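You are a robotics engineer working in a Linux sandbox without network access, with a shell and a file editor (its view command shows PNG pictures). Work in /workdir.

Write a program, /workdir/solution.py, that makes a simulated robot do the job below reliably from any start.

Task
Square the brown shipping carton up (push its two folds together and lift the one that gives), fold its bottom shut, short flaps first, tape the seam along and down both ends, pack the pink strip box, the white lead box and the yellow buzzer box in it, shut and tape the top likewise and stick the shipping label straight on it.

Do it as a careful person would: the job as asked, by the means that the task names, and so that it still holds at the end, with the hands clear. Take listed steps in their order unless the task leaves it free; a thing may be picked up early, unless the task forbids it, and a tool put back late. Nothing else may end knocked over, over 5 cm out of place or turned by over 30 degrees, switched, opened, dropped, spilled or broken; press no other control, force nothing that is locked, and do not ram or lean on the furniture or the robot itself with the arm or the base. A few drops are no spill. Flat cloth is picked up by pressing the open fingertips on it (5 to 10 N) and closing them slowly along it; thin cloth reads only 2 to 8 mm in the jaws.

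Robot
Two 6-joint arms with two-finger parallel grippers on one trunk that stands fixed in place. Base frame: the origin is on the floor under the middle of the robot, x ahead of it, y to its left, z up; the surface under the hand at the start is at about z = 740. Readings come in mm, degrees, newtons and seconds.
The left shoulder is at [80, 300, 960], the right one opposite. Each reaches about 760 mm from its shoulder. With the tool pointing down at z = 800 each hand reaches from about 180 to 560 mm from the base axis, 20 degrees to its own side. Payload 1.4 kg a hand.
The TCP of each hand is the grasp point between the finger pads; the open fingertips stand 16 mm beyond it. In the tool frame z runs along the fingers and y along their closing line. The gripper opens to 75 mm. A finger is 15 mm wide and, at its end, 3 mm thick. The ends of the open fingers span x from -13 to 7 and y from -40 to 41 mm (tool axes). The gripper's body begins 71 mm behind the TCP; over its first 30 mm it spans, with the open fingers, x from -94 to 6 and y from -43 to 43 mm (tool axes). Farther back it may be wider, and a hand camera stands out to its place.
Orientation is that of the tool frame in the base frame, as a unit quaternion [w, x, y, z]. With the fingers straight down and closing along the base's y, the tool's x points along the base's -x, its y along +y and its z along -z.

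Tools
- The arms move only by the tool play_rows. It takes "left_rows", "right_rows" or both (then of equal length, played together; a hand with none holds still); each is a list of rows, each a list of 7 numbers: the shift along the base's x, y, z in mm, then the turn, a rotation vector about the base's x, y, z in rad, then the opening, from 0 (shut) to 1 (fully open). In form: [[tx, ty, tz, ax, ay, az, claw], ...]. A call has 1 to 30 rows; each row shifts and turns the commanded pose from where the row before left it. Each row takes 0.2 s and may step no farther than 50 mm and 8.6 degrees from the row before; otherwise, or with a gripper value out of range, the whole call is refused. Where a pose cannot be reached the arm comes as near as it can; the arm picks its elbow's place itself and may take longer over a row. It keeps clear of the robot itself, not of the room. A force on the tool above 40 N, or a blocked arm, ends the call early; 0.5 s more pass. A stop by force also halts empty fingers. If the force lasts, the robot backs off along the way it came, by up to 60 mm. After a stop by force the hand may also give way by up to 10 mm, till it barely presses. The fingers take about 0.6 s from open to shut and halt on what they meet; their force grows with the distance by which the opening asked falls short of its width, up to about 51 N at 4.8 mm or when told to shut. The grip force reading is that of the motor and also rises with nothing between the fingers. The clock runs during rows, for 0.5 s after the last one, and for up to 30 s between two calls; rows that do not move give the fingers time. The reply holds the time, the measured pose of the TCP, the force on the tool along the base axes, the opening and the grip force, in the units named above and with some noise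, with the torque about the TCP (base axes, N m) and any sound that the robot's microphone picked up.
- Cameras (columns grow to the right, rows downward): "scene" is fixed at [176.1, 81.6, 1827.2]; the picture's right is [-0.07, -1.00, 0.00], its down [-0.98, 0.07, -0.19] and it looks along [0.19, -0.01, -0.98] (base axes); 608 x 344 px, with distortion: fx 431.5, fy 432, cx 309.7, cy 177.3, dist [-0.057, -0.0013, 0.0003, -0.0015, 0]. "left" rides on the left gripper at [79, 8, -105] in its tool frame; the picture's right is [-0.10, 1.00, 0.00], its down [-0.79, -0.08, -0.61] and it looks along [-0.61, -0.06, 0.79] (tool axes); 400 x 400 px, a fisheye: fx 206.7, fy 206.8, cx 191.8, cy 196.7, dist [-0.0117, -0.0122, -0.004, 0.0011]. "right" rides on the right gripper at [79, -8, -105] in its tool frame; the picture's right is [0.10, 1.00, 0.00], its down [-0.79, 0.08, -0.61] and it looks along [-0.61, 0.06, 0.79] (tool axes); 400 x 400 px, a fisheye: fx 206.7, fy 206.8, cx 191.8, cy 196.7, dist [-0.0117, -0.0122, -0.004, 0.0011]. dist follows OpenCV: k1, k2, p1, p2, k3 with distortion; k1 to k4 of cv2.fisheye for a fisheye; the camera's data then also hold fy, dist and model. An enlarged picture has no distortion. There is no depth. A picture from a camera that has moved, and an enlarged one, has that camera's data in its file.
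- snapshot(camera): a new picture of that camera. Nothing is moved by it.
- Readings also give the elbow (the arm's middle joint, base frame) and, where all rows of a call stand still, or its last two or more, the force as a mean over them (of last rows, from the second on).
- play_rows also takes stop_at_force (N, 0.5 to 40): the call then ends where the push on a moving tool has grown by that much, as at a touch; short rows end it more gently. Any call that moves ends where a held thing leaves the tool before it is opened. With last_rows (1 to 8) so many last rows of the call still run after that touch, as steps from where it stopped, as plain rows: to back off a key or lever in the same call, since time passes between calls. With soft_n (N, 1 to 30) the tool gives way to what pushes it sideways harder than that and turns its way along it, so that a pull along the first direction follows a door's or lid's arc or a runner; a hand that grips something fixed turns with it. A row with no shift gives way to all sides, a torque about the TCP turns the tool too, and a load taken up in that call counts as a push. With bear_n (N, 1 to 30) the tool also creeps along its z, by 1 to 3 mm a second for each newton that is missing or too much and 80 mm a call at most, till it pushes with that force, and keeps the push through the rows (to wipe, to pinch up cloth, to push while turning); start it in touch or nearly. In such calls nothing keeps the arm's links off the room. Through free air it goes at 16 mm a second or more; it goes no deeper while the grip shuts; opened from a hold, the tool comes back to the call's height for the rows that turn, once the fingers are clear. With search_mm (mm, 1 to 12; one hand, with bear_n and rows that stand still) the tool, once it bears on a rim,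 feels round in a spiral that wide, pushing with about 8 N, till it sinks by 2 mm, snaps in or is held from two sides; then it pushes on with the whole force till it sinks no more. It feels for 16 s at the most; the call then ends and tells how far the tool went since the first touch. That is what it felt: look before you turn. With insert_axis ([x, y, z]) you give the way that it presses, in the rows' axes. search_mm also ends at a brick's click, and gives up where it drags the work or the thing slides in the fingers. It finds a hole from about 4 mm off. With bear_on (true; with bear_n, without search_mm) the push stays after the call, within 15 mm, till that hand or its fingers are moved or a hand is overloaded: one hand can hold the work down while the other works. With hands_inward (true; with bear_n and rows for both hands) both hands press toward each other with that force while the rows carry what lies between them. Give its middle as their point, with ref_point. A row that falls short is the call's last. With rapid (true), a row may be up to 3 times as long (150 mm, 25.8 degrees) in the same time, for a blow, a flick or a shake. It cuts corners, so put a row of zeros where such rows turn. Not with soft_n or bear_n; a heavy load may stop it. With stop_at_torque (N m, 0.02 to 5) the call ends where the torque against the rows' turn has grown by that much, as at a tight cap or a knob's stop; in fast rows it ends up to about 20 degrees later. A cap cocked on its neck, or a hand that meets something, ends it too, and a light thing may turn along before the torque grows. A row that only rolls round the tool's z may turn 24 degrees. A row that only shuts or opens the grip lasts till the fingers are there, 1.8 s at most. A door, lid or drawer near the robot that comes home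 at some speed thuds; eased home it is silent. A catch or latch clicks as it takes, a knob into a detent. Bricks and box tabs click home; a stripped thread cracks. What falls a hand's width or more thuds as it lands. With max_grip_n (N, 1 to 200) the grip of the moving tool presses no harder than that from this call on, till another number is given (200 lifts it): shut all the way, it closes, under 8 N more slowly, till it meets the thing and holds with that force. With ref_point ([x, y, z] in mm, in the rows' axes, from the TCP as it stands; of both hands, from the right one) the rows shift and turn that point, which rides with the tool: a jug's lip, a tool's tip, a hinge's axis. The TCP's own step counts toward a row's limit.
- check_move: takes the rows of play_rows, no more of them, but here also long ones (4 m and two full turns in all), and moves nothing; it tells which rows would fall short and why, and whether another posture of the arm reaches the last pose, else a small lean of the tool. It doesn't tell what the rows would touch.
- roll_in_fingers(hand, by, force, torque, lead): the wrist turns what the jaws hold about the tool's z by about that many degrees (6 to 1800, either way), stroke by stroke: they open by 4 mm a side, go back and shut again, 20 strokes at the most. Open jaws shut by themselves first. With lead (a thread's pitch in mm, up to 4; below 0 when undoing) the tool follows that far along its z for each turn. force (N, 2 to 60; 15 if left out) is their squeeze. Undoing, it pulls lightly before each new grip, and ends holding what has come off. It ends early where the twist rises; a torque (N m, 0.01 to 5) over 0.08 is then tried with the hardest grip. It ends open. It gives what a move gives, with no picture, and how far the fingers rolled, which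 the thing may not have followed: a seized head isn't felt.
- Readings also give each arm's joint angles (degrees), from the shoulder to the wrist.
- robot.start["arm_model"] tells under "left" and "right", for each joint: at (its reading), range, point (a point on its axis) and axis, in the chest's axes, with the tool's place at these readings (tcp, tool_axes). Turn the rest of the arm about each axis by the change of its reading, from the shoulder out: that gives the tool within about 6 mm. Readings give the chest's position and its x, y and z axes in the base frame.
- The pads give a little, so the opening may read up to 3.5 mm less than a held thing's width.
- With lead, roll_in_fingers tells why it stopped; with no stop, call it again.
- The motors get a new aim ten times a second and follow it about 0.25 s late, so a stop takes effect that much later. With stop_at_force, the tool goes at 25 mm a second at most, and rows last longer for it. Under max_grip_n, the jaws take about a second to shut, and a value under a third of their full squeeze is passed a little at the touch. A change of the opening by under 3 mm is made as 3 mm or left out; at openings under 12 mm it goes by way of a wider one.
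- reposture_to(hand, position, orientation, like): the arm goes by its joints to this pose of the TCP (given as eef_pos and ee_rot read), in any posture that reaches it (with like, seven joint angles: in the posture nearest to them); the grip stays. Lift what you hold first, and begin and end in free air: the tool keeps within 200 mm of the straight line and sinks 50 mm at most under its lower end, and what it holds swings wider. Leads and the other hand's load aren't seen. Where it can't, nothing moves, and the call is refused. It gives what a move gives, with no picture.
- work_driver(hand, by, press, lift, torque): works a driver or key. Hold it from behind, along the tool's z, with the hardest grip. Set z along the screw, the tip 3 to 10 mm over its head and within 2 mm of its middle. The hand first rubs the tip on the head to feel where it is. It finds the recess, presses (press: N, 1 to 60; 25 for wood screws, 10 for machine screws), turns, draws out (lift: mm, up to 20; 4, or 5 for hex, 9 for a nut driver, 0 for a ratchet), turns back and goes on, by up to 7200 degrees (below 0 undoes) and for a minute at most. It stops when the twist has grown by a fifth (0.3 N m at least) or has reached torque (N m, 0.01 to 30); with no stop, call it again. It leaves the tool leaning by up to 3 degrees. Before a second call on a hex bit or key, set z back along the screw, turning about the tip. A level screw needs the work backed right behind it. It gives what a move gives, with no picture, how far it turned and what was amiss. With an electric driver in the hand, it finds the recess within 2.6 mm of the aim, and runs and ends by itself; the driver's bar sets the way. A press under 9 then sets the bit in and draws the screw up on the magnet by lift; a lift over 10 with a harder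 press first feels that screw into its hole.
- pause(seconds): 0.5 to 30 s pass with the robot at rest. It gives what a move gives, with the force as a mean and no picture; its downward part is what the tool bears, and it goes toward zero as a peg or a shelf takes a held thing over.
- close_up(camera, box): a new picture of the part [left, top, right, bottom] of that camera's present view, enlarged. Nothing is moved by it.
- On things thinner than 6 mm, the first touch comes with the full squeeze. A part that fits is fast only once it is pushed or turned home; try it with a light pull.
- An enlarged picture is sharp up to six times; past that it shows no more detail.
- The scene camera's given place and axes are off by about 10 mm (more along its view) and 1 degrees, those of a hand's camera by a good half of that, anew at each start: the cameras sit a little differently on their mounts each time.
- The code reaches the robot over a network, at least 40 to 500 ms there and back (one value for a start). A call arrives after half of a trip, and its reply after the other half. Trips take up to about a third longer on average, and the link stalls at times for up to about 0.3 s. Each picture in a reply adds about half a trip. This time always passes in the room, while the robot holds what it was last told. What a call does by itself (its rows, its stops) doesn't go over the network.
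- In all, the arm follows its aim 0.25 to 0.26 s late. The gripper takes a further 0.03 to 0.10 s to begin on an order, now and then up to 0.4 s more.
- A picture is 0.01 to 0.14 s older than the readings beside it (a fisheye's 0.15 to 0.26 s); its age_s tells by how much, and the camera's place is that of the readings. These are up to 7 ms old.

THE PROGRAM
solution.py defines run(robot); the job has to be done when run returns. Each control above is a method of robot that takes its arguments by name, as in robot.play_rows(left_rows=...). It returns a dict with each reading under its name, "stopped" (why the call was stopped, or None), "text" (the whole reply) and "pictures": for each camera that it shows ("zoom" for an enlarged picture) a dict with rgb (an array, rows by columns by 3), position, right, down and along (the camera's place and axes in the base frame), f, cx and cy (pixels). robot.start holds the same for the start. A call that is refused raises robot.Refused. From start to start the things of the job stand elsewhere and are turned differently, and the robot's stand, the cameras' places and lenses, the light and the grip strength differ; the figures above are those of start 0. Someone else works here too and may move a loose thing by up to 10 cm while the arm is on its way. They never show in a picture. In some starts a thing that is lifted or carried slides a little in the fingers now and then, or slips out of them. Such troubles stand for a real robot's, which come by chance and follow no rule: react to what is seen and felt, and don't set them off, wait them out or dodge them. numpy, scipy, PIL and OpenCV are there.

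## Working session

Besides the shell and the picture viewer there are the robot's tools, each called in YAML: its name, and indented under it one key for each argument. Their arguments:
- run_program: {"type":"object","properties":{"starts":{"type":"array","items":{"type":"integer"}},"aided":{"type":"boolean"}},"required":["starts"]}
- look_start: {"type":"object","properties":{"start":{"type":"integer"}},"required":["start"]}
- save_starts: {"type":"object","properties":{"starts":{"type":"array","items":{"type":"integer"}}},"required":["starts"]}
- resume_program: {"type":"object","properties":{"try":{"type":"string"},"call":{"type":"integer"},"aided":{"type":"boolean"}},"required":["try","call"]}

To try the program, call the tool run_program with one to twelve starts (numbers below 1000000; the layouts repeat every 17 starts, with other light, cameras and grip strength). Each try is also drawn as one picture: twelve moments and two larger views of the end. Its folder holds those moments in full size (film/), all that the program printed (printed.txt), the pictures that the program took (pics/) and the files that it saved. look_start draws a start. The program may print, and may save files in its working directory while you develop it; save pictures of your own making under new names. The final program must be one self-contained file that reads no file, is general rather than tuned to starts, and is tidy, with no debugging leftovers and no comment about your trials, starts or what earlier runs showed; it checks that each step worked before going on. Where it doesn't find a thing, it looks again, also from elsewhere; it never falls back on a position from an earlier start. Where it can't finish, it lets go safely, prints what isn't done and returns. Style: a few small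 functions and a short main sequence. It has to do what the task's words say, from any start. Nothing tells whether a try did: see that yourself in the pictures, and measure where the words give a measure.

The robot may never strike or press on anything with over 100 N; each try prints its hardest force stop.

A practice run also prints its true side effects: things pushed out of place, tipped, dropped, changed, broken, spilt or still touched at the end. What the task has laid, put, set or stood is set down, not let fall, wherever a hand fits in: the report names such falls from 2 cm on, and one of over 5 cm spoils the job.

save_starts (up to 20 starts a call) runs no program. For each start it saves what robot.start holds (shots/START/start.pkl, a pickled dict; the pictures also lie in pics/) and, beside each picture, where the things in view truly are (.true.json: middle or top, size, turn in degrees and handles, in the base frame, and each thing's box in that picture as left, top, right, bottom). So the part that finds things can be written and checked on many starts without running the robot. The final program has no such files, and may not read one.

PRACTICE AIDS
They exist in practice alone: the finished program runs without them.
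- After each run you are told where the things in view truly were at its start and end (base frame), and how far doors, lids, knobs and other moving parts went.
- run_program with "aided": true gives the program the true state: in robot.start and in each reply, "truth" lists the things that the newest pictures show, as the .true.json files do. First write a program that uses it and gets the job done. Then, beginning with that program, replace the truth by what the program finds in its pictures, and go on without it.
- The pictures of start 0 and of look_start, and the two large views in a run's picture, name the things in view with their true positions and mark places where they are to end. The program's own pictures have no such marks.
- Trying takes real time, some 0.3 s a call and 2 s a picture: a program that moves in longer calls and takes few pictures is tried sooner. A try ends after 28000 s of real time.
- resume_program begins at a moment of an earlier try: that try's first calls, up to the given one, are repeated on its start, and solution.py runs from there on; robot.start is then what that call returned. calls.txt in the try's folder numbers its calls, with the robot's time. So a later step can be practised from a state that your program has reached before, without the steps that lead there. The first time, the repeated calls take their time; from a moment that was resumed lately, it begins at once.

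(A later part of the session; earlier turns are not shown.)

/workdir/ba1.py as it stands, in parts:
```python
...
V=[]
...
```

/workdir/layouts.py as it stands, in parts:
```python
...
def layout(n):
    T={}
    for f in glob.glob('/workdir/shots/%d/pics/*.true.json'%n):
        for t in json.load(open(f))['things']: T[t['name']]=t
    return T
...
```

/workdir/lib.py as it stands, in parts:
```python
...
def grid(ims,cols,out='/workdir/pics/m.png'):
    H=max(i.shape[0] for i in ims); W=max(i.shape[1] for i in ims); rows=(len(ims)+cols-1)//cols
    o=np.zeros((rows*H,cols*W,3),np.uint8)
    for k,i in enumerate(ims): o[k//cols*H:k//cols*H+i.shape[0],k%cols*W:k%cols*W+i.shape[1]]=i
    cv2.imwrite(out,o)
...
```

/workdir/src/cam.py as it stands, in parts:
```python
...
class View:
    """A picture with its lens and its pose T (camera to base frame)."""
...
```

```bash
cd /workdir; for f in e38 e39 e40 e41; do echo "#### $f"; cat src/$f.py; done; cat off.py b.sh show.sh build.py layouts.py; cat lib.py
```

```text
#### e38
def shorts(rig,S):
    P={h:[end_tool(S,-SIDE[h],(-SIDE[h]*u,w,z),b,lean) for u,w,z,b,lean,f in SHORT] for h in SIDE}
    F={h:[-f*(-SIDE[h]*S[:3,0]*np.cos(a)+Z*np.sin(a)) for (*_,f),a in zip(SHORT,np.radians([0,0,10,35,65,90,105]))] for h in SIDE}
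    for h in SIDE: rig.travel(h,shifted(P[h][0],40*Z),0)
    rig.move({h:P[h][0] for h in SIDE}); rig.settle(*SIDE)
    rig.move({h:P[h][1:4] for h in SIDE},push={h:F[h][1:4] for h in SIDE},speed=25); ctruth(rig,'short')
    rig.move({h:P[h][4:] for h in SIDE},push={h:F[h][4:] for h in SIDE},speed=30); ctruth(rig,'short'); status(rig,'short'); shot(rig,'shorts',at=(380,0,850),size=200)
    rig.move({h:[end_tool(S,-SIDE[h],p,42) for p in ((-SIDE[h]*75,0,25),(-SIDE[h]*150,10,70))] for h in SIDE},push={h:0*Z for h in SIDE},speed=70); return ctruth(rig,'short free')
def run(robot):
    rig,ex=begin(robot,'091_start0/ck_packed'); L,R=rig.arms['left'],rig.arms['right']; G=ex['G']; rig.blocks['gun']=(G,(160,70,32))
    note0=note; globals()['note']=lambda rig,K,th,T:(note0(rig,K,th,T),rig.blocks.update(carton=(K@pose((0,38,0)),(114,91,79))))
    K,th,T=ctruth(rig); S=mouth(K,843)
    K,th,T=shorts(rig,S); S=mouth(K,843); save(rig,'shorts',G=G)
    take_flap(rig,S); W=SF((410,-35),90,843)
    rig.firm({'left':[flap_tool(blend(S,W,s)) for s in (.3,.6,1,1)]},speed=60); K,th,T=ctruth(rig,'dragged'); status(rig,'dragged',['left']); S=mouth(K,843)
    bridge(rig,S); K,th,T=ctruth(rig); S=mouth(K,843); U=-25; t=lambda *p:end_tool(S,1,p,34)
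    rig.travel('right',shifted(arc(S,-14,U,62),40*Z),1); rig.move({'right':arc(S,-14,U,62)}); rig.settle('right')
    for a in (-3,4,11,18,26,35,45,55,64):
        rig.firm({'right':[arc(S,a,U,62-a/8)],'left':[L.aim]},speed=40)
        if a in (11,35,64): K,th,T=ctruth(rig,'a%d'%a)
    shot(rig,'near',at=(380,-30,850),size=200); S=mouth(K,843)
    rig.relax('left','right'); rig.move({'right':t(-10,0,14),'left':L.aim},push={'right':-4*Z},speed=30); ctruth(rig,'cover')
    rig.grip({'left':16/75}); rig.move({'left':[flap_tool(S,70,58,112),flap_tool(S,70,62,150)]},speed=40); K,th,T=ctruth(rig,'out'); S=mouth(K,843)
    rig.move({'right':t(-10,0,3)},push={'right':-9*Z},speed=30); ctruth(rig,'shut')
    rig.move({'right':[t(0,0,40),t(40,0,75)]},push={'right':0*Z}); K,th,T=ctruth(rig,'sprung'); S=mouth(K,843); save(rig,'sprung',G=G)
    S=slide(rig,S,SF((410,-60),140,843),th=th); shot(rig,'turned',at=(400,-50,850),size=220); save(rig,'turned',S=S,G=G)
#### e39
def run(robot):
    rig,ex=begin(robot,'092_start0/ck_rolled'); L,R=rig.arms['left'],rig.arms['right']; G=pose((394,-400,769),turn(Z,60)); rig.blocks['gun']=(G,(160,70,32))
    note0=note; globals()['note']=lambda rig,K,th,T:(note0(rig,K,th,T),rig.blocks.update(carton=(K@pose((0,38,0)),(114,91,79))))
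    K,th,T=ctruth(rig); S=mouth(K,843); t=lambda *p:end_tool(S,1,p,34)
    near_flap(rig,S); shot(rig,'near',at=(380,-30,850),size=200); K,th,T=ctruth(rig); S=mouth(K,843)
    rig.relax('left','right'); rig.move({'right':t(-10,0,14),'left':L.aim},push={'right':-4*Z},speed=30); ctruth(rig,'cover')
    rig.grip({'left':16/75}); rig.move({'left':[flap_tool(S,68,58,112),flap_tool(S,66,62,150)]},speed=40); K,th,T=ctruth(rig,'out'); S=mouth(K,843)
    rig.move({'right':t(-10,0,3)},{'right':40/75},push={'right':-14*Z},speed=30); status(rig,'shut',['right']); need(rig,'shut',face='top')
    rig.move({'right':[t(0,0,40),t(40,0,75)]},push={'right':0*Z}); K,th,T=ctruth(rig,'sprung'); S=mouth(K,843); save(rig,'sprung',G=G)
    S=carry(rig,S,SF((410,-60),140,843)); save(rig,'turned',S=S,G=G)
    rig.travel('left',natural('left',(330,330,900)))
    H=grip_b(); g=truth(rig,'scene',False).get('red tape gun'); log(g); pick_gun(rig,G,H); del rig.blocks['gun']; gunlog(rig,H,'B','right'); rig.move({'right':shifted(R.aim,100*Z)})
    rig.travel('right',gun_at(apply(S,(155,0,-35)),-S[:3,0],25)@H); rig.settle('right'); H=true_h(rig,H)
    l=lambda *p:end_tool(S,-1,p,34)
    rig.travel('left',l(-80,0,65),1); rig.settle('left'); rig.move({'left':l(-80,0,20)},push={'left':-6*Z},speed=40); rig.move({'left':l(-80,0,3)},{'left':40/75},push={'left':-14*Z},speed=30); K,th,T=need(rig,'covered',face='top'); S=mouth(K,843); save(rig,'ready',S=S,H=H)
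    stroke(rig,S,H)
    rig.travel('left',natural('left',(330,380,900)))
    rig.move({'right':shifted(R.aim,150*Z)})
    G2=pose((375,-400,769),turn(Z,58)); rig.travel('right',shifted(G2@H,70*Z)); put_gun(rig,G2,H); g=gunlog(rig,H,'put','right'); G2=pose(g['centre'],turn(Z,g['yaw'])); rig.blocks['gun']=(G2,(160,70,32))
    K,th,T=ctruth(rig); S=mouth(K,843); rig.travel('left',end_tool(S,-1,(-140,0,25),25),1); shot(rig,'left','left'); shot(rig,'end',at=(380,0,850),size=220); save(rig,'taped',S=S,G=G2)
#### e40
def label_tool(F,pitch,az,flip,deep=14):
    d=turn(Z,az)@vec(np.cos(np.radians(pitch)),0,-np.sin(np.radians(pitch)))
    return F@tool((-57+deep,0,0),d,y=flip*Z)
def lab(rig,tag):
    T=truth(rig,'right',False); T.update(truth(rig,'scene',False)); t=T.get('shipping label'); log(tag,t and {k:v for k,v in t.items() if k not in('name','box')},heard(rig),[k for k in T if 'label' in k]); return t
def run(robot):
    rig,ex=begin(robot,'094_start0/ck_taped'); L,R=rig.arms['left'],rig.arms['right']; rig.blocks['gun']=(ex['G'],(160,70,32))
    note0=note; globals()['note']=lambda rig,K,th,T:(note0(rig,K,th,T),rig.blocks.update(carton=(K,(114,79,54))))
    K,th,T=ctruth(rig); rig.move({'left':shifted(L.aim,40*Z)})
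    S=carry(rig,mouth(K,843),SF((400,40),95,843)); save(rig,'clear',S=S,G=ex['G'])
    rig.travel('left',natural('left',(420,330,900)))
    t=lab(rig,'label'); F=pose(t['centre'],turn(Z,t['yaw']+90))
    rig.travel('right',label_tool(F,30,0,-1,-40),40/75); rig.settle('right'); shot(rig,'before','right'); shot(rig,'before',at=(600,-230,815),size=90)
    rig.move({'right':label_tool(F,30,0,-1,14)},speed=40); rig.settle('right'); status(rig,'at',['right']); shot(rig,'at','right'); lab(rig,'at')
    rig.grip({'right':0}); status(rig,'shut',['right']); lab(rig,'shut'); shot(rig,'shut','right')
    rig.move({'right':shifted(R.aim,-25*F[:3,0]+8*Z)},speed=25); status(rig,'pull',['right']); lab(rig,'pull'); shot(rig,'pull','right')
    rig.move({'right':shifted(R.aim,-40*F[:3,0]+70*Z)},speed=40); status(rig,'up',['right']); lab(rig,'up'); shot(rig,'up','right'); shot(rig,'up',at=(560,-230,860),size=120); save(rig,'label',S=S,G=ex['G'],F=F)
#### e41
def label_tool(F,pitch,az,flip,deep=14):
    d=turn(Z,az)@vec(np.cos(np.radians(pitch)),0,-np.sin(np.radians(pitch)))
    return F@tool((-57+deep,0,0),d,y=flip*Z)
def lab(rig,tag):
    T=truth(rig,'right',False); T.update(truth(rig,'scene',False)); t=T.get('shipping label'); log(tag,t and {k:v for k,v in t.items() if k not in('name','box')},heard(rig),[k for k in T if 'label' in k]); return t
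def lay(S,u,w,z,pitch):
    a=np.radians(pitch); return S@tool((u,w,z),(-np.cos(a),0,-np.sin(a)),y=Z)
def run(robot):
    rig,ex=begin(robot,'095_start0/ck_clear'); L,R=rig.arms['left'],rig.arms['right']; rig.blocks['gun']=(ex['G'],(160,70,32))
    note0=note; globals()['note']=lambda rig,K,th,T:(note0(rig,K,th,T),rig.blocks.update(carton=(K,(114,79,54))))
    K,th,T=ctruth(rig); S=mouth(K,845)
    rig.travel('left',natural('left',(420,330,900)))
    t=lab(rig,'label'); F=pose(t['centre'],turn(Z,t['yaw']+90))
    rig.travel('right',label_tool(F,30,0,1,-30),40/75); rig.settle('right')
    rig.move({'right':label_tool(F,30,0,1,14)},speed=40); rig.settle('right'); status(rig,'at',['right']); shot(rig,'at','right')
    rig.grip({'right':0})
    rig.move({'right':[shifted(R.aim,-25*F[:3,0]+20*Z),shifted(R.aim,-40*F[:3,0]+120*Z)]},speed=50); status(rig,'up',['right']); lab(rig,'up')
    R.held=[(-3,0,40,42),(-3,0,90,42)]
    rig.travel('right',lay(S,20,-38,115,30)); rig.settle('right'); lab(rig,'over'); shot(rig,'over',at=(400,0,860),size=150); save(rig,'over',S=S,G=ex['G'])
    for u,z in ((20,85),(28,60),(38,35),(43,15),(43,6)):
        rig.move({'right':lay(S,u,-38,z,32)},speed=40); rig.settle('right'); t=lab(rig,'z%d'%z); log(apply(inv(S),t['centre']))
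        if z in (60,15): shot(rig,'z%d'%z,'right')
    shot(rig,'down',at=(400,0,860),size=150)
    p=lambda u,z:aimed(apply(S,(u,-38,z)),-60,25)
    rig.travel('left',p(-40,40),0); rig.move({'left':p(-40,0)},push={'left':-8*Z},speed=40); t=lab(rig,'pressed'); save(rig,'pressed',S=S,G=ex['G'])
    rig.move({'right':lay(S,43,-38,11,32)},{'right':14/75}); lab(rig,'opened'); shot(rig,'opened','right')
    rig.move({'right':lay(S,90,-38,22,32)},speed=30); t=lab(rig,'out'); log(apply(inv(S),t['centre'])); shot(rig,'out','right'); R.held=()
    rig.move({'right':lay(S,160,-38,60,32)})
    rig.move({'left':[p(0,0),p(45,0)]},speed=50); t=lab(rig,'wiped'); log(apply(inv(S),t['centre']))
    rig.move({'left':[p(45,40),p(-150,60)]},push={'left':0*Z}); t=lab(rig,'end'); log(apply(inv(S),t['centre'])); ctruth(rig); shot(rig,'end',at=(400,0,860),size=150)
from lib import *
from plan import *
import itertools
TIP=vec(-3,0,16)
def tool(p,z,x=None,y=None,point=TIP):
    R=axes(z,x=x,y=y); return pose(np.asarray(p,float)-R@point,R)
for f in 'fold2 fold3 gun tape carry pack'.split(): exec(open('/workdir/src/%s.py'%f).read())
def mm(h,poses):
    r=[joints_for(h,T) for T in poses]; k=int(np.argmin([m for _,m in r])); q=r[k][0]; j=int(np.argmin(np.minimum(q-JOINT_LOW,JOINT_HIGH-q)))
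    c=min(clearance(balls(h,q,0)[2:],FIXED) for q,_ in r)
    return '%3.0f(j%d,%d)c%-3.0f'%(r[k][1],j,k,c)
cd /workdir; python3 build.py src/kin.py src/cam.py src/plan.py src/rig.py src/dev.py "$@"
#!/bin/bash
# show.sh cols width [run]
R=${3:-$(ls -d /workdir/runs/* | tail -1)}
rm -f /workdir/pics/m.png; python3 /workdir/mont.py /workdir/pics/m.png $1 $2 $R/s[0-9]*.png 2>/dev/null
cat $R/log.txt
import sys,re
out=''
for f in sys.argv[1:]:
    t=open(f).read()
    t=re.sub(r'^from (kin|plan|rig|cam|dev|see|job|geo) import \*\n','',t,flags=re.M)
    out+=t+'\n\n'
open('/workdir/solution.py','w').write(out)
compile(out,'solution.py','exec')
from lib import *
def layout(n):
    T={}
    for f in glob.glob('/workdir/shots/%d/pics/*.true.json'%n):
        for t in json.load(open(f))['things']: T[t['name']]=t
    return T
if __name__=='__main__':
  ims=[]; s=.27
  for n in range(17):
    T=layout(n); im=np.full((200,340,3),255,np.uint8); P=lambda p:(int(170-p[1]*s),int(225-p[0]*s))
    def rect(c,yaw,a0,a1,b0,b1,col):
        R=turn(Z,yaw); pts=[P(vec(*c[:2],0)+R@vec(a,b,0)) for a,b in ((a0,b0),(a1,b0),(a1,b1),(a0,b1))]; cv2.polylines(im,[np.array(pts)],True,col,1)
    for x in (200,400,600): cv2.line(im,P((x,-700)),P((x,700)),(225,225,225))
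    for y in (-300,0,300): cv2.line(im,P((0,y)),P((900,y)),(225,225,225))
    for k,t in T.items():
        if k.endswith('inside'): rect(t['top'],t['yaw'],-110,260,44.5-127.5,44.5+127.5,(0,90,160))
        elif 'carton' not in k and 'size' in t:
            l,w=t['size'][:2]; rect(t['centre'],t['yaw'],-l/2,l/2,-w/2,w/2,{'p':(200,0,255),'w':(90,90,90),'y':(0,190,190),'r':(0,0,255),'s':(255,0,0)}.get(k[0],(0,120,0)))
    cv2.putText(im,str(n),(3,14),0,.5,(0,0,0)); cv2.rectangle(im,(0,0),(339,199),(0,0,0)); ims.append(im)
  grid(ims,4)
import sys,pickle,glob,json,os; sys.path.insert(0,'/workdir/src')
from kin import *
from cam import *
np.set_printoptions(precision=2,suppress=True,linewidth=200)
def lastrun(): return sorted(glob.glob('/workdir/runs/*'))[-1]
def draw(v,segs,T=None,scale=1,col=(255,0,255),im=None):
    if im is None: im=cv2.resize(v.rgb[:,:,::-1],None,fx=scale,fy=scale,interpolation=cv2.INTER_CUBIC)
    for a,b in segs:
        px=v.project(np.linspace(a,b,12),T)
        for p,q in zip(px[:-1],px[1:]):
            if np.isfinite(p+q).all() and np.abs(p).max()<5000: cv2.line(im,tuple(((p+.5)*scale*16-8).astype(int)),tuple(((q+.5)*scale*16-8).astype(int)),col,1,cv2.LINE_AA,4)
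    return im
def grid(ims,cols,out='/workdir/pics/m.png'):
    H=max(i.shape[0] for i in ims); W=max(i.shape[1] for i in ims); rows=(len(ims)+cols-1)//cols
    o=np.zeros((rows*H,cols*W,3),np.uint8)
    for k,i in enumerate(ims): o[k//cols*H:k//cols*H+i.shape[0],k%cols*W:k%cols*W+i.shape[1]]=i
    cv2.imwrite(out,o)
def loop(pts): return [(np.array(pts[i],float),np.array(pts[(i+1)%len(pts)],float)) for i in range(len(pts))]
def place(T,segs): return [(apply(T,a),apply(T,b)) for a,b in segs]
def boxsegs(size):
    l,w,h=np.array(size)/2; top=[(l,w,h),(-l,w,h),(-l,-w,h),(l,-w,h)]; bot=[(x,y,-h) for x,y,_ in top]
    return loop(top)+loop(bot)+[(vec(*a),vec(*b)) for a,b in zip(top,bot)]
def shots(run=None):
    out=[]
    for d in pickle.load(open((run or lastrun())+'/shots.pkl','rb')):
        v=View.__new__(View); v.__dict__.update(d); out.append(v)
    return out
def rectify(v,F,x0,x1,y0,y1,s=3,gridmm=20):
    xs=np.arange(x0,x1,1/s); ys=np.arange(y1,y0,-1/s); g=np.stack(np.meshgrid(xs,ys),-1); P=apply(F,np.dstack([g,0*g[...,0]]))
    px=np.nan_to_num(v.project(P),nan=-9).astype(np.float32); im=cv2.remap(v.rgb[:,:,::-1],px[...,0],px[...,1],cv2.INTER_CUBIC)
    for x in range(int(np.ceil(x0/gridmm))*gridmm,int(x1),gridmm):
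        cv2.putText(im,str(x),(int((x-x0)*s),10),0,.33,(0,255,255),1)
        for y in range(int(np.ceil(y0/gridmm))*gridmm,int(y1),gridmm):
            cv2.circle(im,(int((x-x0)*s),int((y1-y)*s)),1,(255,255,0),-1); cv2.putText(im,str(y),(0,int((y1-y)*s)),0,.33,(0,255,255),1)
    return im
HP=np.array([(79,8,-105),(79,-8,-105),(-10,85,-85),(-10,-85,-85),(-75,75,-85),(-75,-75,-85),(-94,43,-85),(-94,-43,-85),(0,0,0)],float)
def selfclear(h,T):
    q=joints_for(h,T)[0]; _,P,_=chain(h,q); p=np.vstack([apply(T,HP),P[3:5]]); r=np.r_[[22]*8,5,42,40]
    d=np.stack([p[:,0]-160,p[:,2]-872],-1); a=np.linalg.norm(np.maximum(d,0),axis=1)+np.minimum(d.max(1),0)
    b=np.hypot(np.hypot(p[:,0]-60,np.abs(p[:,1])-300).clip(70)-70,(p[:,2]-990).clip(0))
    return (np.minimum(a,b)-r).min()
def margin(h,T): return joints_for(h,T)[1]
```

```bash
cd /workdir; cat ba1.py ba2.py ba3.py
```

```text
from lib import *
exec(open('src/rig.py').read().split('class Arm')[0].replace('from kin import *','').replace('from cam import *',''))
out=pickle.load(open('runs/033_start0/cal.pkl','rb'))
V=[]
for n,pic,r,sent in out:
    v=View(pic); v.camera=n; v.q=read_joints(r,n); v.given=v.T; v.sent=sent; V.append(v)
def flat(v,F,xs,ys):
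    g=np.stack(np.meshgrid(xs,ys),-1); P=apply(F,np.dstack([g,0*g[...,0]]))
    px=np.nan_to_num(v.project(P),nan=-9).astype(np.float32); return cv2.remap(v.rgb,px[...,0],px[...,1],cv2.INTER_CUBIC),px
if __name__=='__main__':
    ims=[]
    for v in V[::12]:
        ims.append(v.rgb[:,:,::-1]); ims.append(cv2.resize(flat(v,pose((0,0,755)),np.arange(150,750,1.5),np.arange(-500,500,1.5))[0][:,:,::-1],(400,400)))
    grid(ims,4)
from ba1 import *
import time
from scipy.sparse.csgraph import connected_components
from scipy.sparse import coo_matrix
PLANES=[(pose((450,0,755),turn(Z,-90)),(620,300)),(pose((690,0,873),turn(Z,-90)@turn(X,60)),(480,240))]
def hand_hull(w):
    f=[(7,0,16),(-13,0,16),(7,4,16),(-13,4,16),(7,34,-58),(7,0,-62),(-80,0,-62),(-80,34,-58)]
    return [np.array([(x,s*(y+w/2),z) for x,y,z in f],float) for s in (1,-1)]+[np.array([(x,y,z) for x in (8,-94) for y in (-66,66) for z in (-60,-110)],float)]
def own_mask(v,w=75):
    m=np.zeros(v.rgb.shape[:2],np.uint8); T=chain(v.camera,v.q)[0]
    for H in hand_hull(w):
        P=np.vstack([a+(H-a)*s for a in H for s in (0,.25,.5)]); px=v.project(apply(T,P),v.given); px=px[np.isfinite(px).all(1)]
        cv2.fillConvexPoly(m,cv2.convexHull(px.round().astype(np.int32)),1)
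    yy,xx=np.indices(m.shape); m[np.hypot(xx-v.c[0],yy-v.c[1])>208]=1; m[330:]=1
    return cv2.dilate(m,np.ones((7,7),np.uint8))
sift=cv2.SIFT_create(contrastThreshold=0.02,edgeThreshold=6)
def features(v,F,half,step=1.5):
    xs,ys=[np.arange(-h,h,step) for h in half]; im,px=flat(v,F,xs,ys)
    ok=cv2.remap(1-own_mask(v),px[...,0],px[...,1],cv2.INTER_NEAREST)
    P=apply(F,np.dstack([*np.meshgrid(xs,ys),np.zeros(ok.shape)]))-v.T[:3,3]; d=np.linalg.norm(P,axis=2)
    ok=cv2.erode(ok*((-P@F[:3,2])/d**2*v.f[0]>0.17).astype(np.uint8),np.ones((11,11),np.uint8),borderValue=0)
    g=cv2.cvtColor(im,cv2.COLOR_RGB2GRAY); kp=sift.detect(g,ok); kp=list({(round(k.pt[0]),round(k.pt[1]),round(k.size)):k for k in kp if k.size<12}.values())
    for k in kp: k.angle=0
    if not kp: return np.zeros((0,3)),np.zeros((0,128),np.float32)
    kp,des=sift.compute(g,kp); p=(np.array([k.pt for k in kp])-.25)*step-half
    return apply(F,np.c_[p,0*p[:,0]]),des
def tracks(V):
    obs=[];n=0;I=[];J=[]
    for F,half in PLANES:
        Fs=[features(v,F,half) for v in V]; base=np.cumsum([n]+[len(p) for p,_ in Fs]); n=base[-1]
        for k,(v,(p,_)) in enumerate(zip(V,Fs)):
            d=apply(inv(v.T),p); obs.append(np.c_[np.full(len(p),k),d/np.linalg.norm(d,axis=1,keepdims=True)])
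        for i in range(len(V)):
            for j in range(i):
                (p,a),(q,b)=Fs[i],Fs[j]
                if len(p)<3 or len(q)<3: continue
                D=np.sqrt(np.maximum((a*a).sum(1)[:,None]+(b*b).sum(1)-2*a@b.T,0))+1e3*(np.linalg.norm(p[:,None]-q,axis=2)>130)
                k=D.argmin(1); s=np.partition(D,1,axis=1); good=(s[:,0]<.65*s[:,1])&(s[:,0]<200)&(D.argmin(0)[k]==np.arange(len(p)))
                I+=list(base[i]+np.flatnonzero(good)); J+=list(base[j]+k[good])
    return np.vstack(obs),np.array(I),np.array(J)
if __name__=='__main__':
    t=time.time(); obs,I,J=tracks(V); print(len(obs),len(I),time.time()-t); pickle.dump((obs,I,J),open('ba.pkl','wb'))
    ims=[]
    for k in range(0,len(V),12):
        v=V[k]; im=v.rgb[:,:,::-1].copy(); im[own_mask(v)>0,2]+=60; used=np.zeros(len(obs),bool); used[I]=used[J]=True
        for p in v.project(obs[(obs[:,0]==k)&used,1:],np.eye(4)): cv2.circle(im,tuple(p.round().astype(int)),2,(255,0,255),-1)
        ims.append(im)
    grid(ims,4)
from ba2 import *
import kin
obs,I,J=pickle.load(open('ba.pkl','rb')); K=obs[:,0].astype(int); D=obs[:,1:]
def delta(x): return pose(x[:3],cv2.Rodrigues(np.radians(x[3:6]))[0])
for v in V: v.M=inv(chain(v.camera,v.q)[0])@v.given; v.tau=weight_torques(v.camera,v.q); v.dq=joints_for(v.camera,v.sent)[0]-v.q
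NAMES='o m g b f s c B L'.split(); N=6*10
def tool_of(h,q0,p,tau=None,dq=0):
    tau=weight_torques(h,q0) if tau is None else tau
    q=q0+p[:6]+(JOINT_GIVE+p[18:24])*tau+p[24:30]*np.tanh(tau/.05)+p[30:36]*np.sign(dq)+p[36:42]*np.sin(np.radians(q0))+p[42:48]*np.cos(np.radians(q0))
    T,P,A=chain(h,q); B=pose(arm_base(h)); T=T.copy()
    T[:3,3]+=p[54]*unit(P[2]-P[1])+p[55]*unit(P[3]-P[2])+p[56]*unit(P[4]-P[3])+p[57]*A[1]
    return B@delta(p[48:54])@inv(B)@T
def cams(p): return np.array([tool_of(v.camera,v.q,pp,v.tau,v.dq)@v.M@delta(pp[6:12]) for v in V for pp in [p[:N] if v.camera=='left' else p[N:]]])
def world(T,k): return T[K[k],:3,3],np.einsum('nij,nj->ni',T[K[k],:3,:3],D[k])
def epi(T,I,J):
    (c,a),(d,b)=world(T,I),world(T,J); t=d-c; t/=np.linalg.norm(t,axis=1,keepdims=True); n1,n2=np.cross(t,a),np.cross(t,b)
    return 207*(n1*b).sum(1)/np.sqrt((n1*n1).sum(1)+(n2*n2).sum(1)+1e-4)
def tri(T,k,lab,w):
    c,a=world(T,k); P=(np.eye(3)-a[:,:,None]*a[:,None])*w[:,None,None]; n=lab.max()+1
    S=coo_matrix((np.ones(len(k)),(lab,np.arange(len(k))))).tocsr(); Xs=np.linalg.solve((S@P.reshape(-1,9)).reshape(-1,3,3)+1e-12*np.eye(3),(S@np.einsum('nij,nj->ni',P,c))[...,None])[...,0]
    e=Xs[lab]-c; r=np.linalg.norm(e,axis=1); return 207*(e/r[:,None]-a),r,Xs
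PRI=np.tile(np.r_[[3]*6,[3]*3,[.6]*3,[1]*6,[.3]*6,[.5]*6,[.5]*6,[1]*12,[3]*3,[1]*3,[3]*6],2)
def active(mode): return np.tile(np.r_[np.ones(12),np.zeros(6),['g' in mode]*6,['b' in mode]*6,['f' in mode]*6,['s' in mode]*12,['B' in mode]*6,['L' in mode]*4,0,0],2)>0
def gn(f,p,act,its,scale):
    for _ in range(its):
        r=f(p); Jm=np.stack([(f(p+1e-3*e)-r)/1e-3 for e in np.eye(len(p))[act]],1); w=1/(1+(r/scale)**2)/scale**2*.2
        H=Jm.T@(Jm*w[:,None])+np.diag(PRI[act]**-2.); p=p.copy(); p[act]-=np.linalg.solve(H,Jm.T@(w*r)+p[act]/PRI[act]**2)
    return p,H
def first(I,J):
    p=np.zeros(2*N); s=slice(None,None,max(1,len(I)//6000))
    for sc in (8,3,1): p,_=gn(lambda p:epi(cams(p),I[s],J[s]),p,active(''),2,sc)
    return p
def link(p,I,J,lim=1.2):
    g=np.abs(epi(cams(p),I,J))<lim; n,lab=connected_components(coo_matrix((np.ones(g.sum()),(I[g],J[g])),shape=(len(K),)*2),directed=False)
    k=np.arange(len(K)); w=np.ones(len(k))/300**2
    for lim in (30,8,4,2.5,2):
        ok=np.bincount(lab)[lab]>=3; k,w=k[ok],w[ok]; lab=np.unique(lab[ok],return_inverse=True)[1]
        for _ in range(2): e,r,Xs=tri(cams(p),k,lab,w); e=np.linalg.norm(e,axis=1); w=1/r**2/(1+(3*e/lim)**2)
        ok=(e<lim)&(r<900); k,lab,w=k[ok],lab[ok],w[ok]
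    ok=np.bincount(lab)[lab]>=3; return k[ok],np.unique(lab[ok],return_inverse=True)[1],w[ok]
if __name__=='__main__':
    p0=first(I,J); print(p0[:12],p0[N:N+12]); k,lab,w=link(p0,I,J); print(len(k),lab.max())
    for mode in sys.argv[1:]:
        p,H=gn(lambda p:tri(cams(p),k,lab,w)[0].ravel(),p0,active(mode),2,.6); e,r,Xs=tri(cams(p),k,lab,w)
        print(mode,'rms %.3f'%np.sqrt((e**2).sum(1).mean()),'view means',np.std([e[K[k]==i].mean(0) for i in range(len(V)) if (K[k]==i).sum()>20]).round(3))
        for a in (p[:N],p[N:]): a=a.reshape(-1,6); print(a[np.abs(a).sum(1)>0])
        big=np.bincount(lab)>=8; C=apply(inv(pose((392,86,740),turn(Z,-87))),Xs[big]); on=(C[:,0]>50)&(C[:,0]<250)&(np.abs(C[:,1])<45)&(np.abs(C[:,2])<30); lb=np.linalg.norm(Xs[big]-(613,-229,815),axis=1)<45; pk=np.linalg.norm(Xs[big]-(420,270,776),axis=1)<30
        print('text',np.median(C[on],0),on.sum(),'label z',np.median(Xs[big][lb,2]),'pink z',np.median(Xs[big][pk,2])); pickle.dump(p,open('p_%s.pkl'%mode,'wb'))
```

```bash
cd /workdir; ls shots/0 shots/0/pics; python3 - <<'E'
from lib import *
ims=[]
for n in range(17):
    im=cv2.imread(glob.glob('shots/%d/pics/*scene.png'%n)[0]); im=cv2.resize(im,(456,258)); cv2.putText(im,str(n),(3,18),0,.7,(0,255,255),2); ims.append(im)
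grid(ims,4)
E
ls runs/096_start0 runs/096_start0/pics | head -60; cat src/exp7.py | head -30; grep -l cal.pkl src/*.py
```

```text
shots/0:
pics
start.pkl

shots/0/pics:
000_left.json
000_left.png
000_left.true.json
000_right.json
000_right.png
000_right.true.json
000_scene.json
000_scene.png
000_scene.true.json
runs/096_start0:
calls.txt
ck_over.pkl
ck_pressed.pkl
film
film.png
log.txt
pics
printed.txt
s00_at.png
s01_over.png
s02_z60.png
s03_z15.png
s04_down.png
s05_opened.png
s06_out.png
s07_end.png
shots.pkl
solution.py

runs/096_start0/pics:
715_scene.json
715_scene.png
716_scene.json
716_scene.png
718_right.json
718_right.png
719_scene.json
719_scene.png
728_right.json
728_right.png
731_right.json
731_right.png
732_scene.json
732_scene.png
736_right.json
736_right.png
737_scene.json
737_scene.png
738_zoom.json
738_zoom.png
742_right.json
742_right.png
743_scene.json
743_scene.png
747_right.json
747_right.png
748_scene.json
748_scene.png
749_right.json
749_right.png
752_right.json
752_right.png
753_scene.json
753_scene.png
758_right.json
758_right.png
759_scene.json
759_scene.png
760_right.json
def run(robot):
    rig,e=begin(robot,'023_start0/ck_stand'); L,R=rig.arms['left'],rig.arms['right']; L.point=R.point=TIP
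    c=vec(382,12,866); yaw=8.7; w=turn(Z,yaw)@X; u=turn(Z,-90)@w
    def hand(h,p,b):
        s=SIDE[h]; b=np.radians(b); return tool(p,s*u*np.cos(b)-Z*np.sin(b),y=-s*w)
    def walls(th,out=0,z=0):
        d=turn(Z,yaw-th)@X; return {h:hand(h,c-SIDE[h]*(110*d+(4+out)*u)+z*Z,25) for h in SIDE}
    rig.move(walls(57,60),claw={h:.9 for h in SIDE}); rig.move(walls(57,15)); rig.settle(*SIDE)
    rig.move(walls(57,-3),speed=40); d=turn(Z,-40)@X; rig.move(walls(57,-3),push={h:9*SIDE[h]*unit(u+d) for h in SIDE}); ang(rig,'on'); status(rig)
    for t in (65,73,81,90):
        d=turn(Z,yaw-t)@X; yaw-=2.2; w=turn(Z,yaw)@X; u=turn(Z,-90)@w
        rig.move(walls(t,-3),push={h:9*SIDE[h]*d for h in SIDE},speed=40); ang(rig,'sq'); status(rig)
    rig.move(walls(90,3),push={h:0*u for h in SIDE}); ang(rig,'eased'); status(rig)
    save(rig,'resq')
    rig.move(walls(90,3,85),speed=60); ang(rig,'up'); status(rig); shot(rig,'up',at=c+50*Z,size=200)
    def fl(a,r=38):
        b=np.interp(a,[0,90,120],[25,55,72]); a=np.radians(a)
        return {h:hand(h,c+46.5*Z-SIDE[h]*u*(110-r*np.sin(a)+5*np.cos(a))+Z*(r*np.cos(a)+5*np.sin(a)),b) for h in SIDE}
    for a0,a1 in ((0,30),(30,60),(60,80),(80,100),(100,115)):
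        rig.move({h:[fl(a)[h] for a in range(a0,a1+1,5)] for h in SIDE},speed=50); ang(rig,'fold %d'%a1); status(rig)
    shot(rig,'fold',at=c+50*Z,size=200)
    rig.move({h:shifted(rig.arms[h].aim,25*Z) for h in SIDE},speed=30); ang(rig,'off')
    rig.move({h:shifted(rig.arms[h].aim,50*Z-70*SIDE[h]*u) for h in SIDE},speed=50); ang(rig,'off'); robot.pause(seconds=10); ang(rig,'off')
    shot(rig,'off',at=c+50*Z,size=200)
src/e12.py
src/exp2.py
```

View /workdir/pics/m.png

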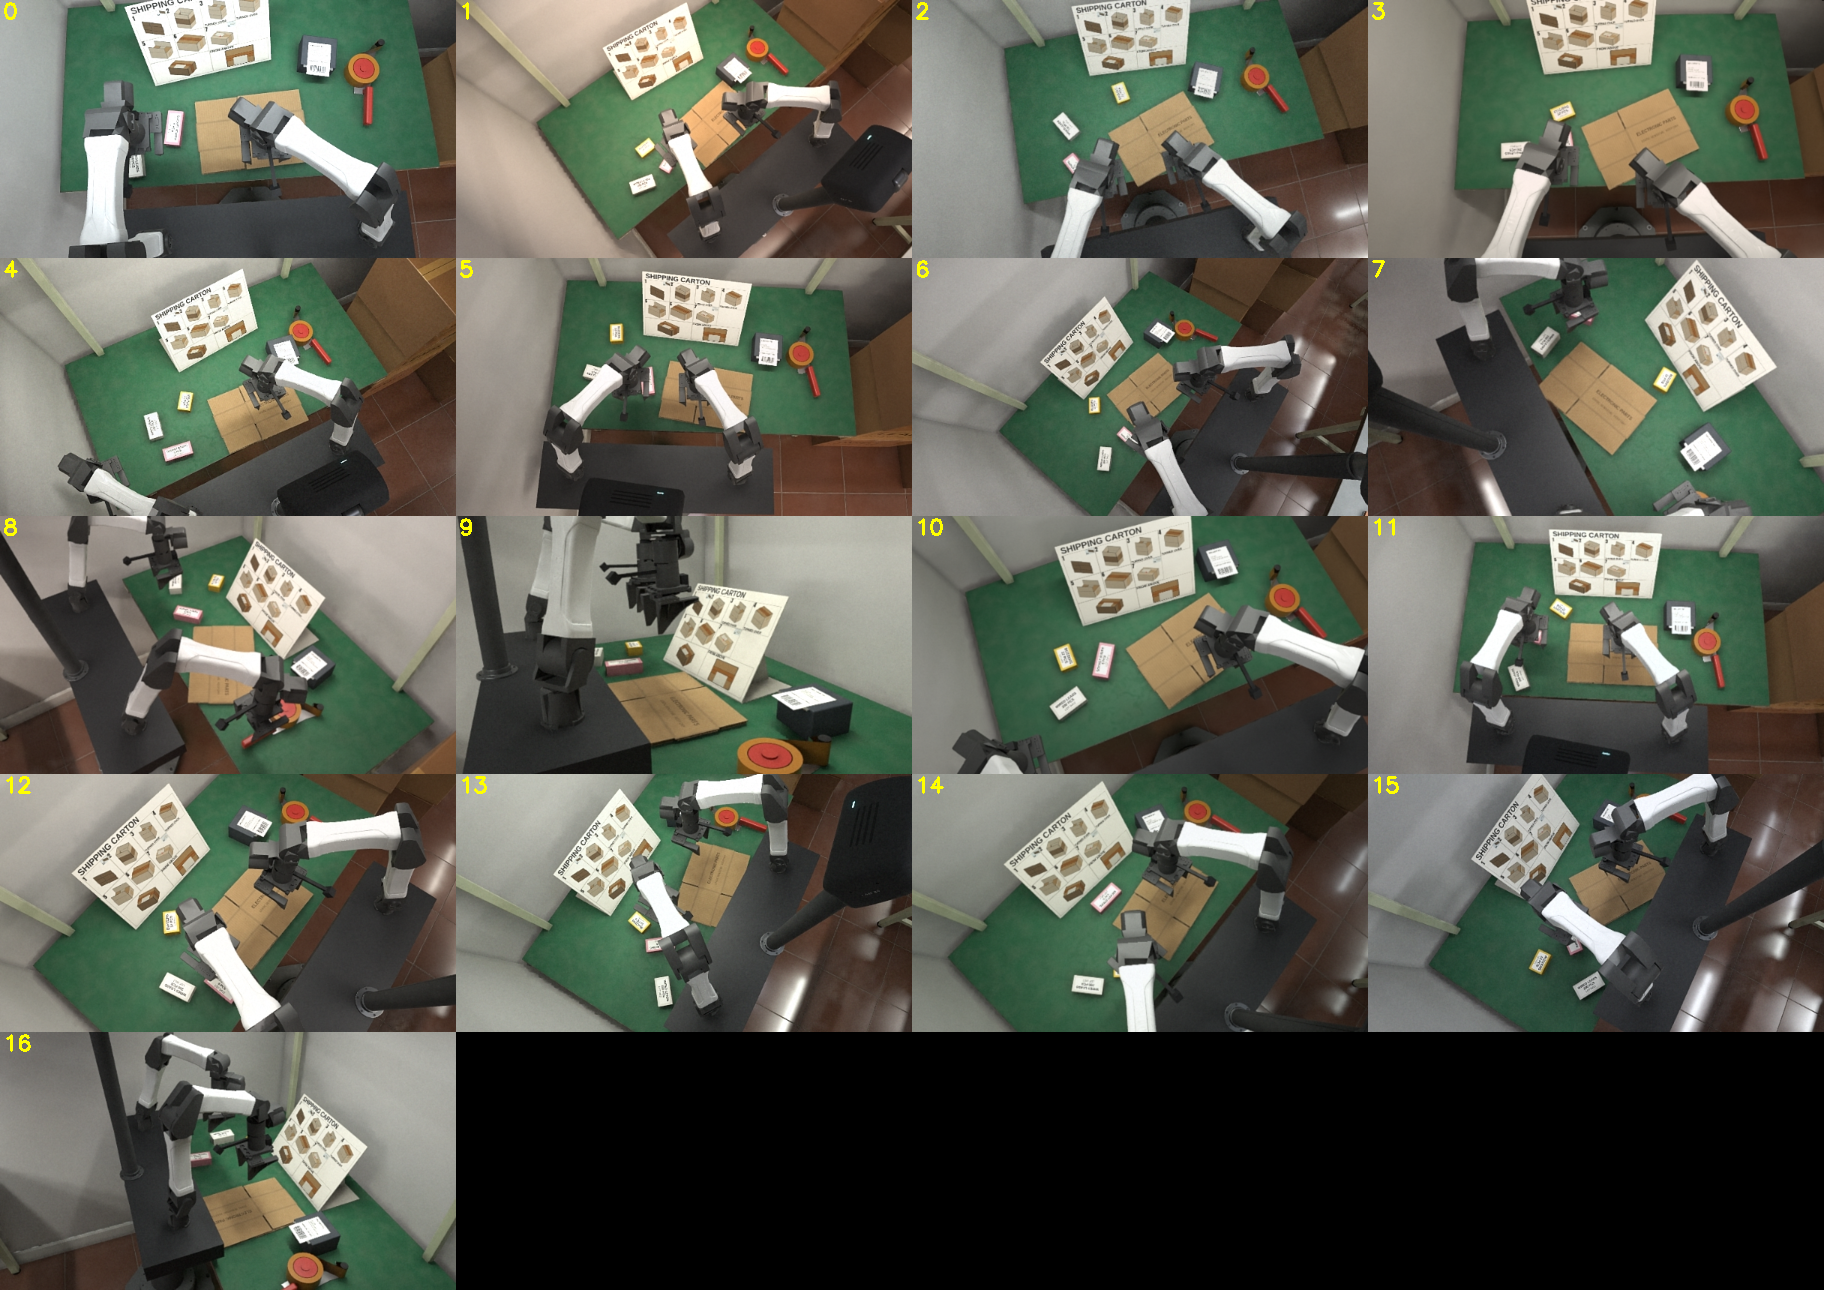

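View /workdir/start0/pics/000_scene.png

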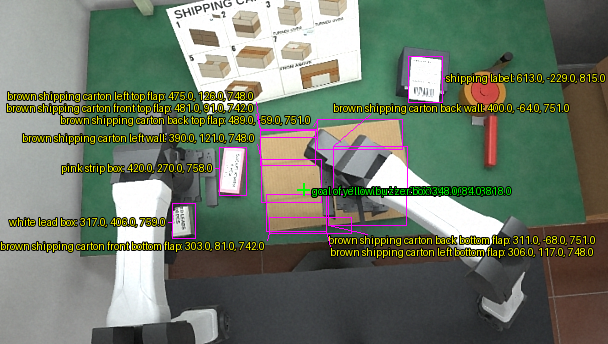

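```bash
cd /workdir; cat src/e12.py; python3 - <<'E'
from lib import *
from layouts import layout
s=pickle.load(open('shots/5/start.pkl','rb')); v=View(s['pictures']['scene']); print(s.keys())
T=layout(5)
for k,t in T.items():
    if 'carton' not in k: print(k,{a:b for a,b in t.items() if a not in('name','box')})
from ba2 import *
ims=[]
for v in V[::6]:
    ims.append(v.rgb[:,:,::-1])
grid(ims,5)
E
```

```text
def clear(h,q):
    T=chain(h,q)[0]; P=apply(T,HAND_PTS)
    return P[:,2].min()>825 and P[:,0].max()<600 and P[:,0].min()>205 and np.linalg.norm(P-arm_base(h),axis=1).min()>190 and (P[:,1]*SIDE[h]).min()>-200
def run(robot):
    rig,ex=begin(robot); rng=np.random.default_rng(1); out=[]
    tgt=vec(396,10,745)
    for h in ('right','left'):
        o='left' if h=='right' else 'right'; park=chain(o,vec(40*SIDE[o],0,95,80,0,0))[0]
        rig.swing({o:park})
        Q=[]
        while len(Q)<45:
            q=rng.uniform(JOINT_LOW+8,JOINT_HIGH-8); q[0]=rng.uniform(-70,30)*SIDE[h]
            T=chain(h,q)[0]; c=apply(T,(79,0,-105)); d=T[:3,:3]@vec(-.61,0,.79); up=T[:3,:3]@vec(.79,0,.61); e=tgt-c
            if clear(h,q) and 170<np.linalg.norm(e)<380 and unit(e)@unit(d+.25*up)>.8 and -unit(e)[2]>.5: Q.append(q)
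        cur=rig.arms[h].q
        while Q:
            Q.sort(key=lambda q:np.abs(q-cur).max())
            k=next((i for i,q in enumerate(Q) if all(clear(h,cur+(q-cur)*s) for s in np.linspace(.3,1,8))),None)
            if k is None: break
            q=Q.pop(k); ok=rig.swing({h:chain(h,q)[0]},claw={h:1.0}); cur=rig.arms[h].q
            r=rig.robot.pause(seconds=.5); p=rig.robot.snapshot(camera=h)
            out.append((h,p['pictures'][h],r,rig.arms[h].sent))
    pickle.dump(out,open('cal.pkl','wb')); log(len(out))
dict_keys(['stopped', 'text', 'time', 'left_eef_pos', 'left_ee_rot', 'left_wrist_force', 'left_torque', 'left_grip_width', 'left_grasp_force', 'left_joint angles', 'left_elbow', 'right_eef_pos', 'right_ee_rot', 'right_wrist_force', 'right_torque', 'right_grip_width', 'right_grasp_force', 'right_joint angles', 'right_elbow', 'chest position', 'chest axes', 'pictures', 'arm_model'])
pink strip box {'centre': [435.0, 65.0, 758.0], 'size': [115.0, 52.0, 36.0], 'yaw': 8.0, 'tilt': 0, 'foot_top_z': [740.0, 776.0]}
white lead box {'centre': [459.0, 279.0, 759.0], 'size': [105.0, 55.0, 38.0], 'yaw': 76.0, 'tilt': 0, 'foot_top_z': [740.0, 778.0]}
yellow buzzer box {'centre': [647.0, 211.0, 757.0], 'size': [80.0, 54.0, 34.0], 'yaw': -174.0, 'tilt': 0, 'foot_top_z': [740.0, 774.0]}
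shipping label {'centre': [565.0, -440.0, 815.0], 'size': [76.0, 114.0, 0.0], 'yaw': -95.0, 'tilt': 0, 'foot_top_z': [814.0, 816.0]}
leaflet {'centre': [729.0, -122.0, 873.0], 'size': [420.0, 193.0, 265.0], 'yaw': -95.0, 'tilt': 0, 'foot_top_z': [740.0, 1005.0]}
```

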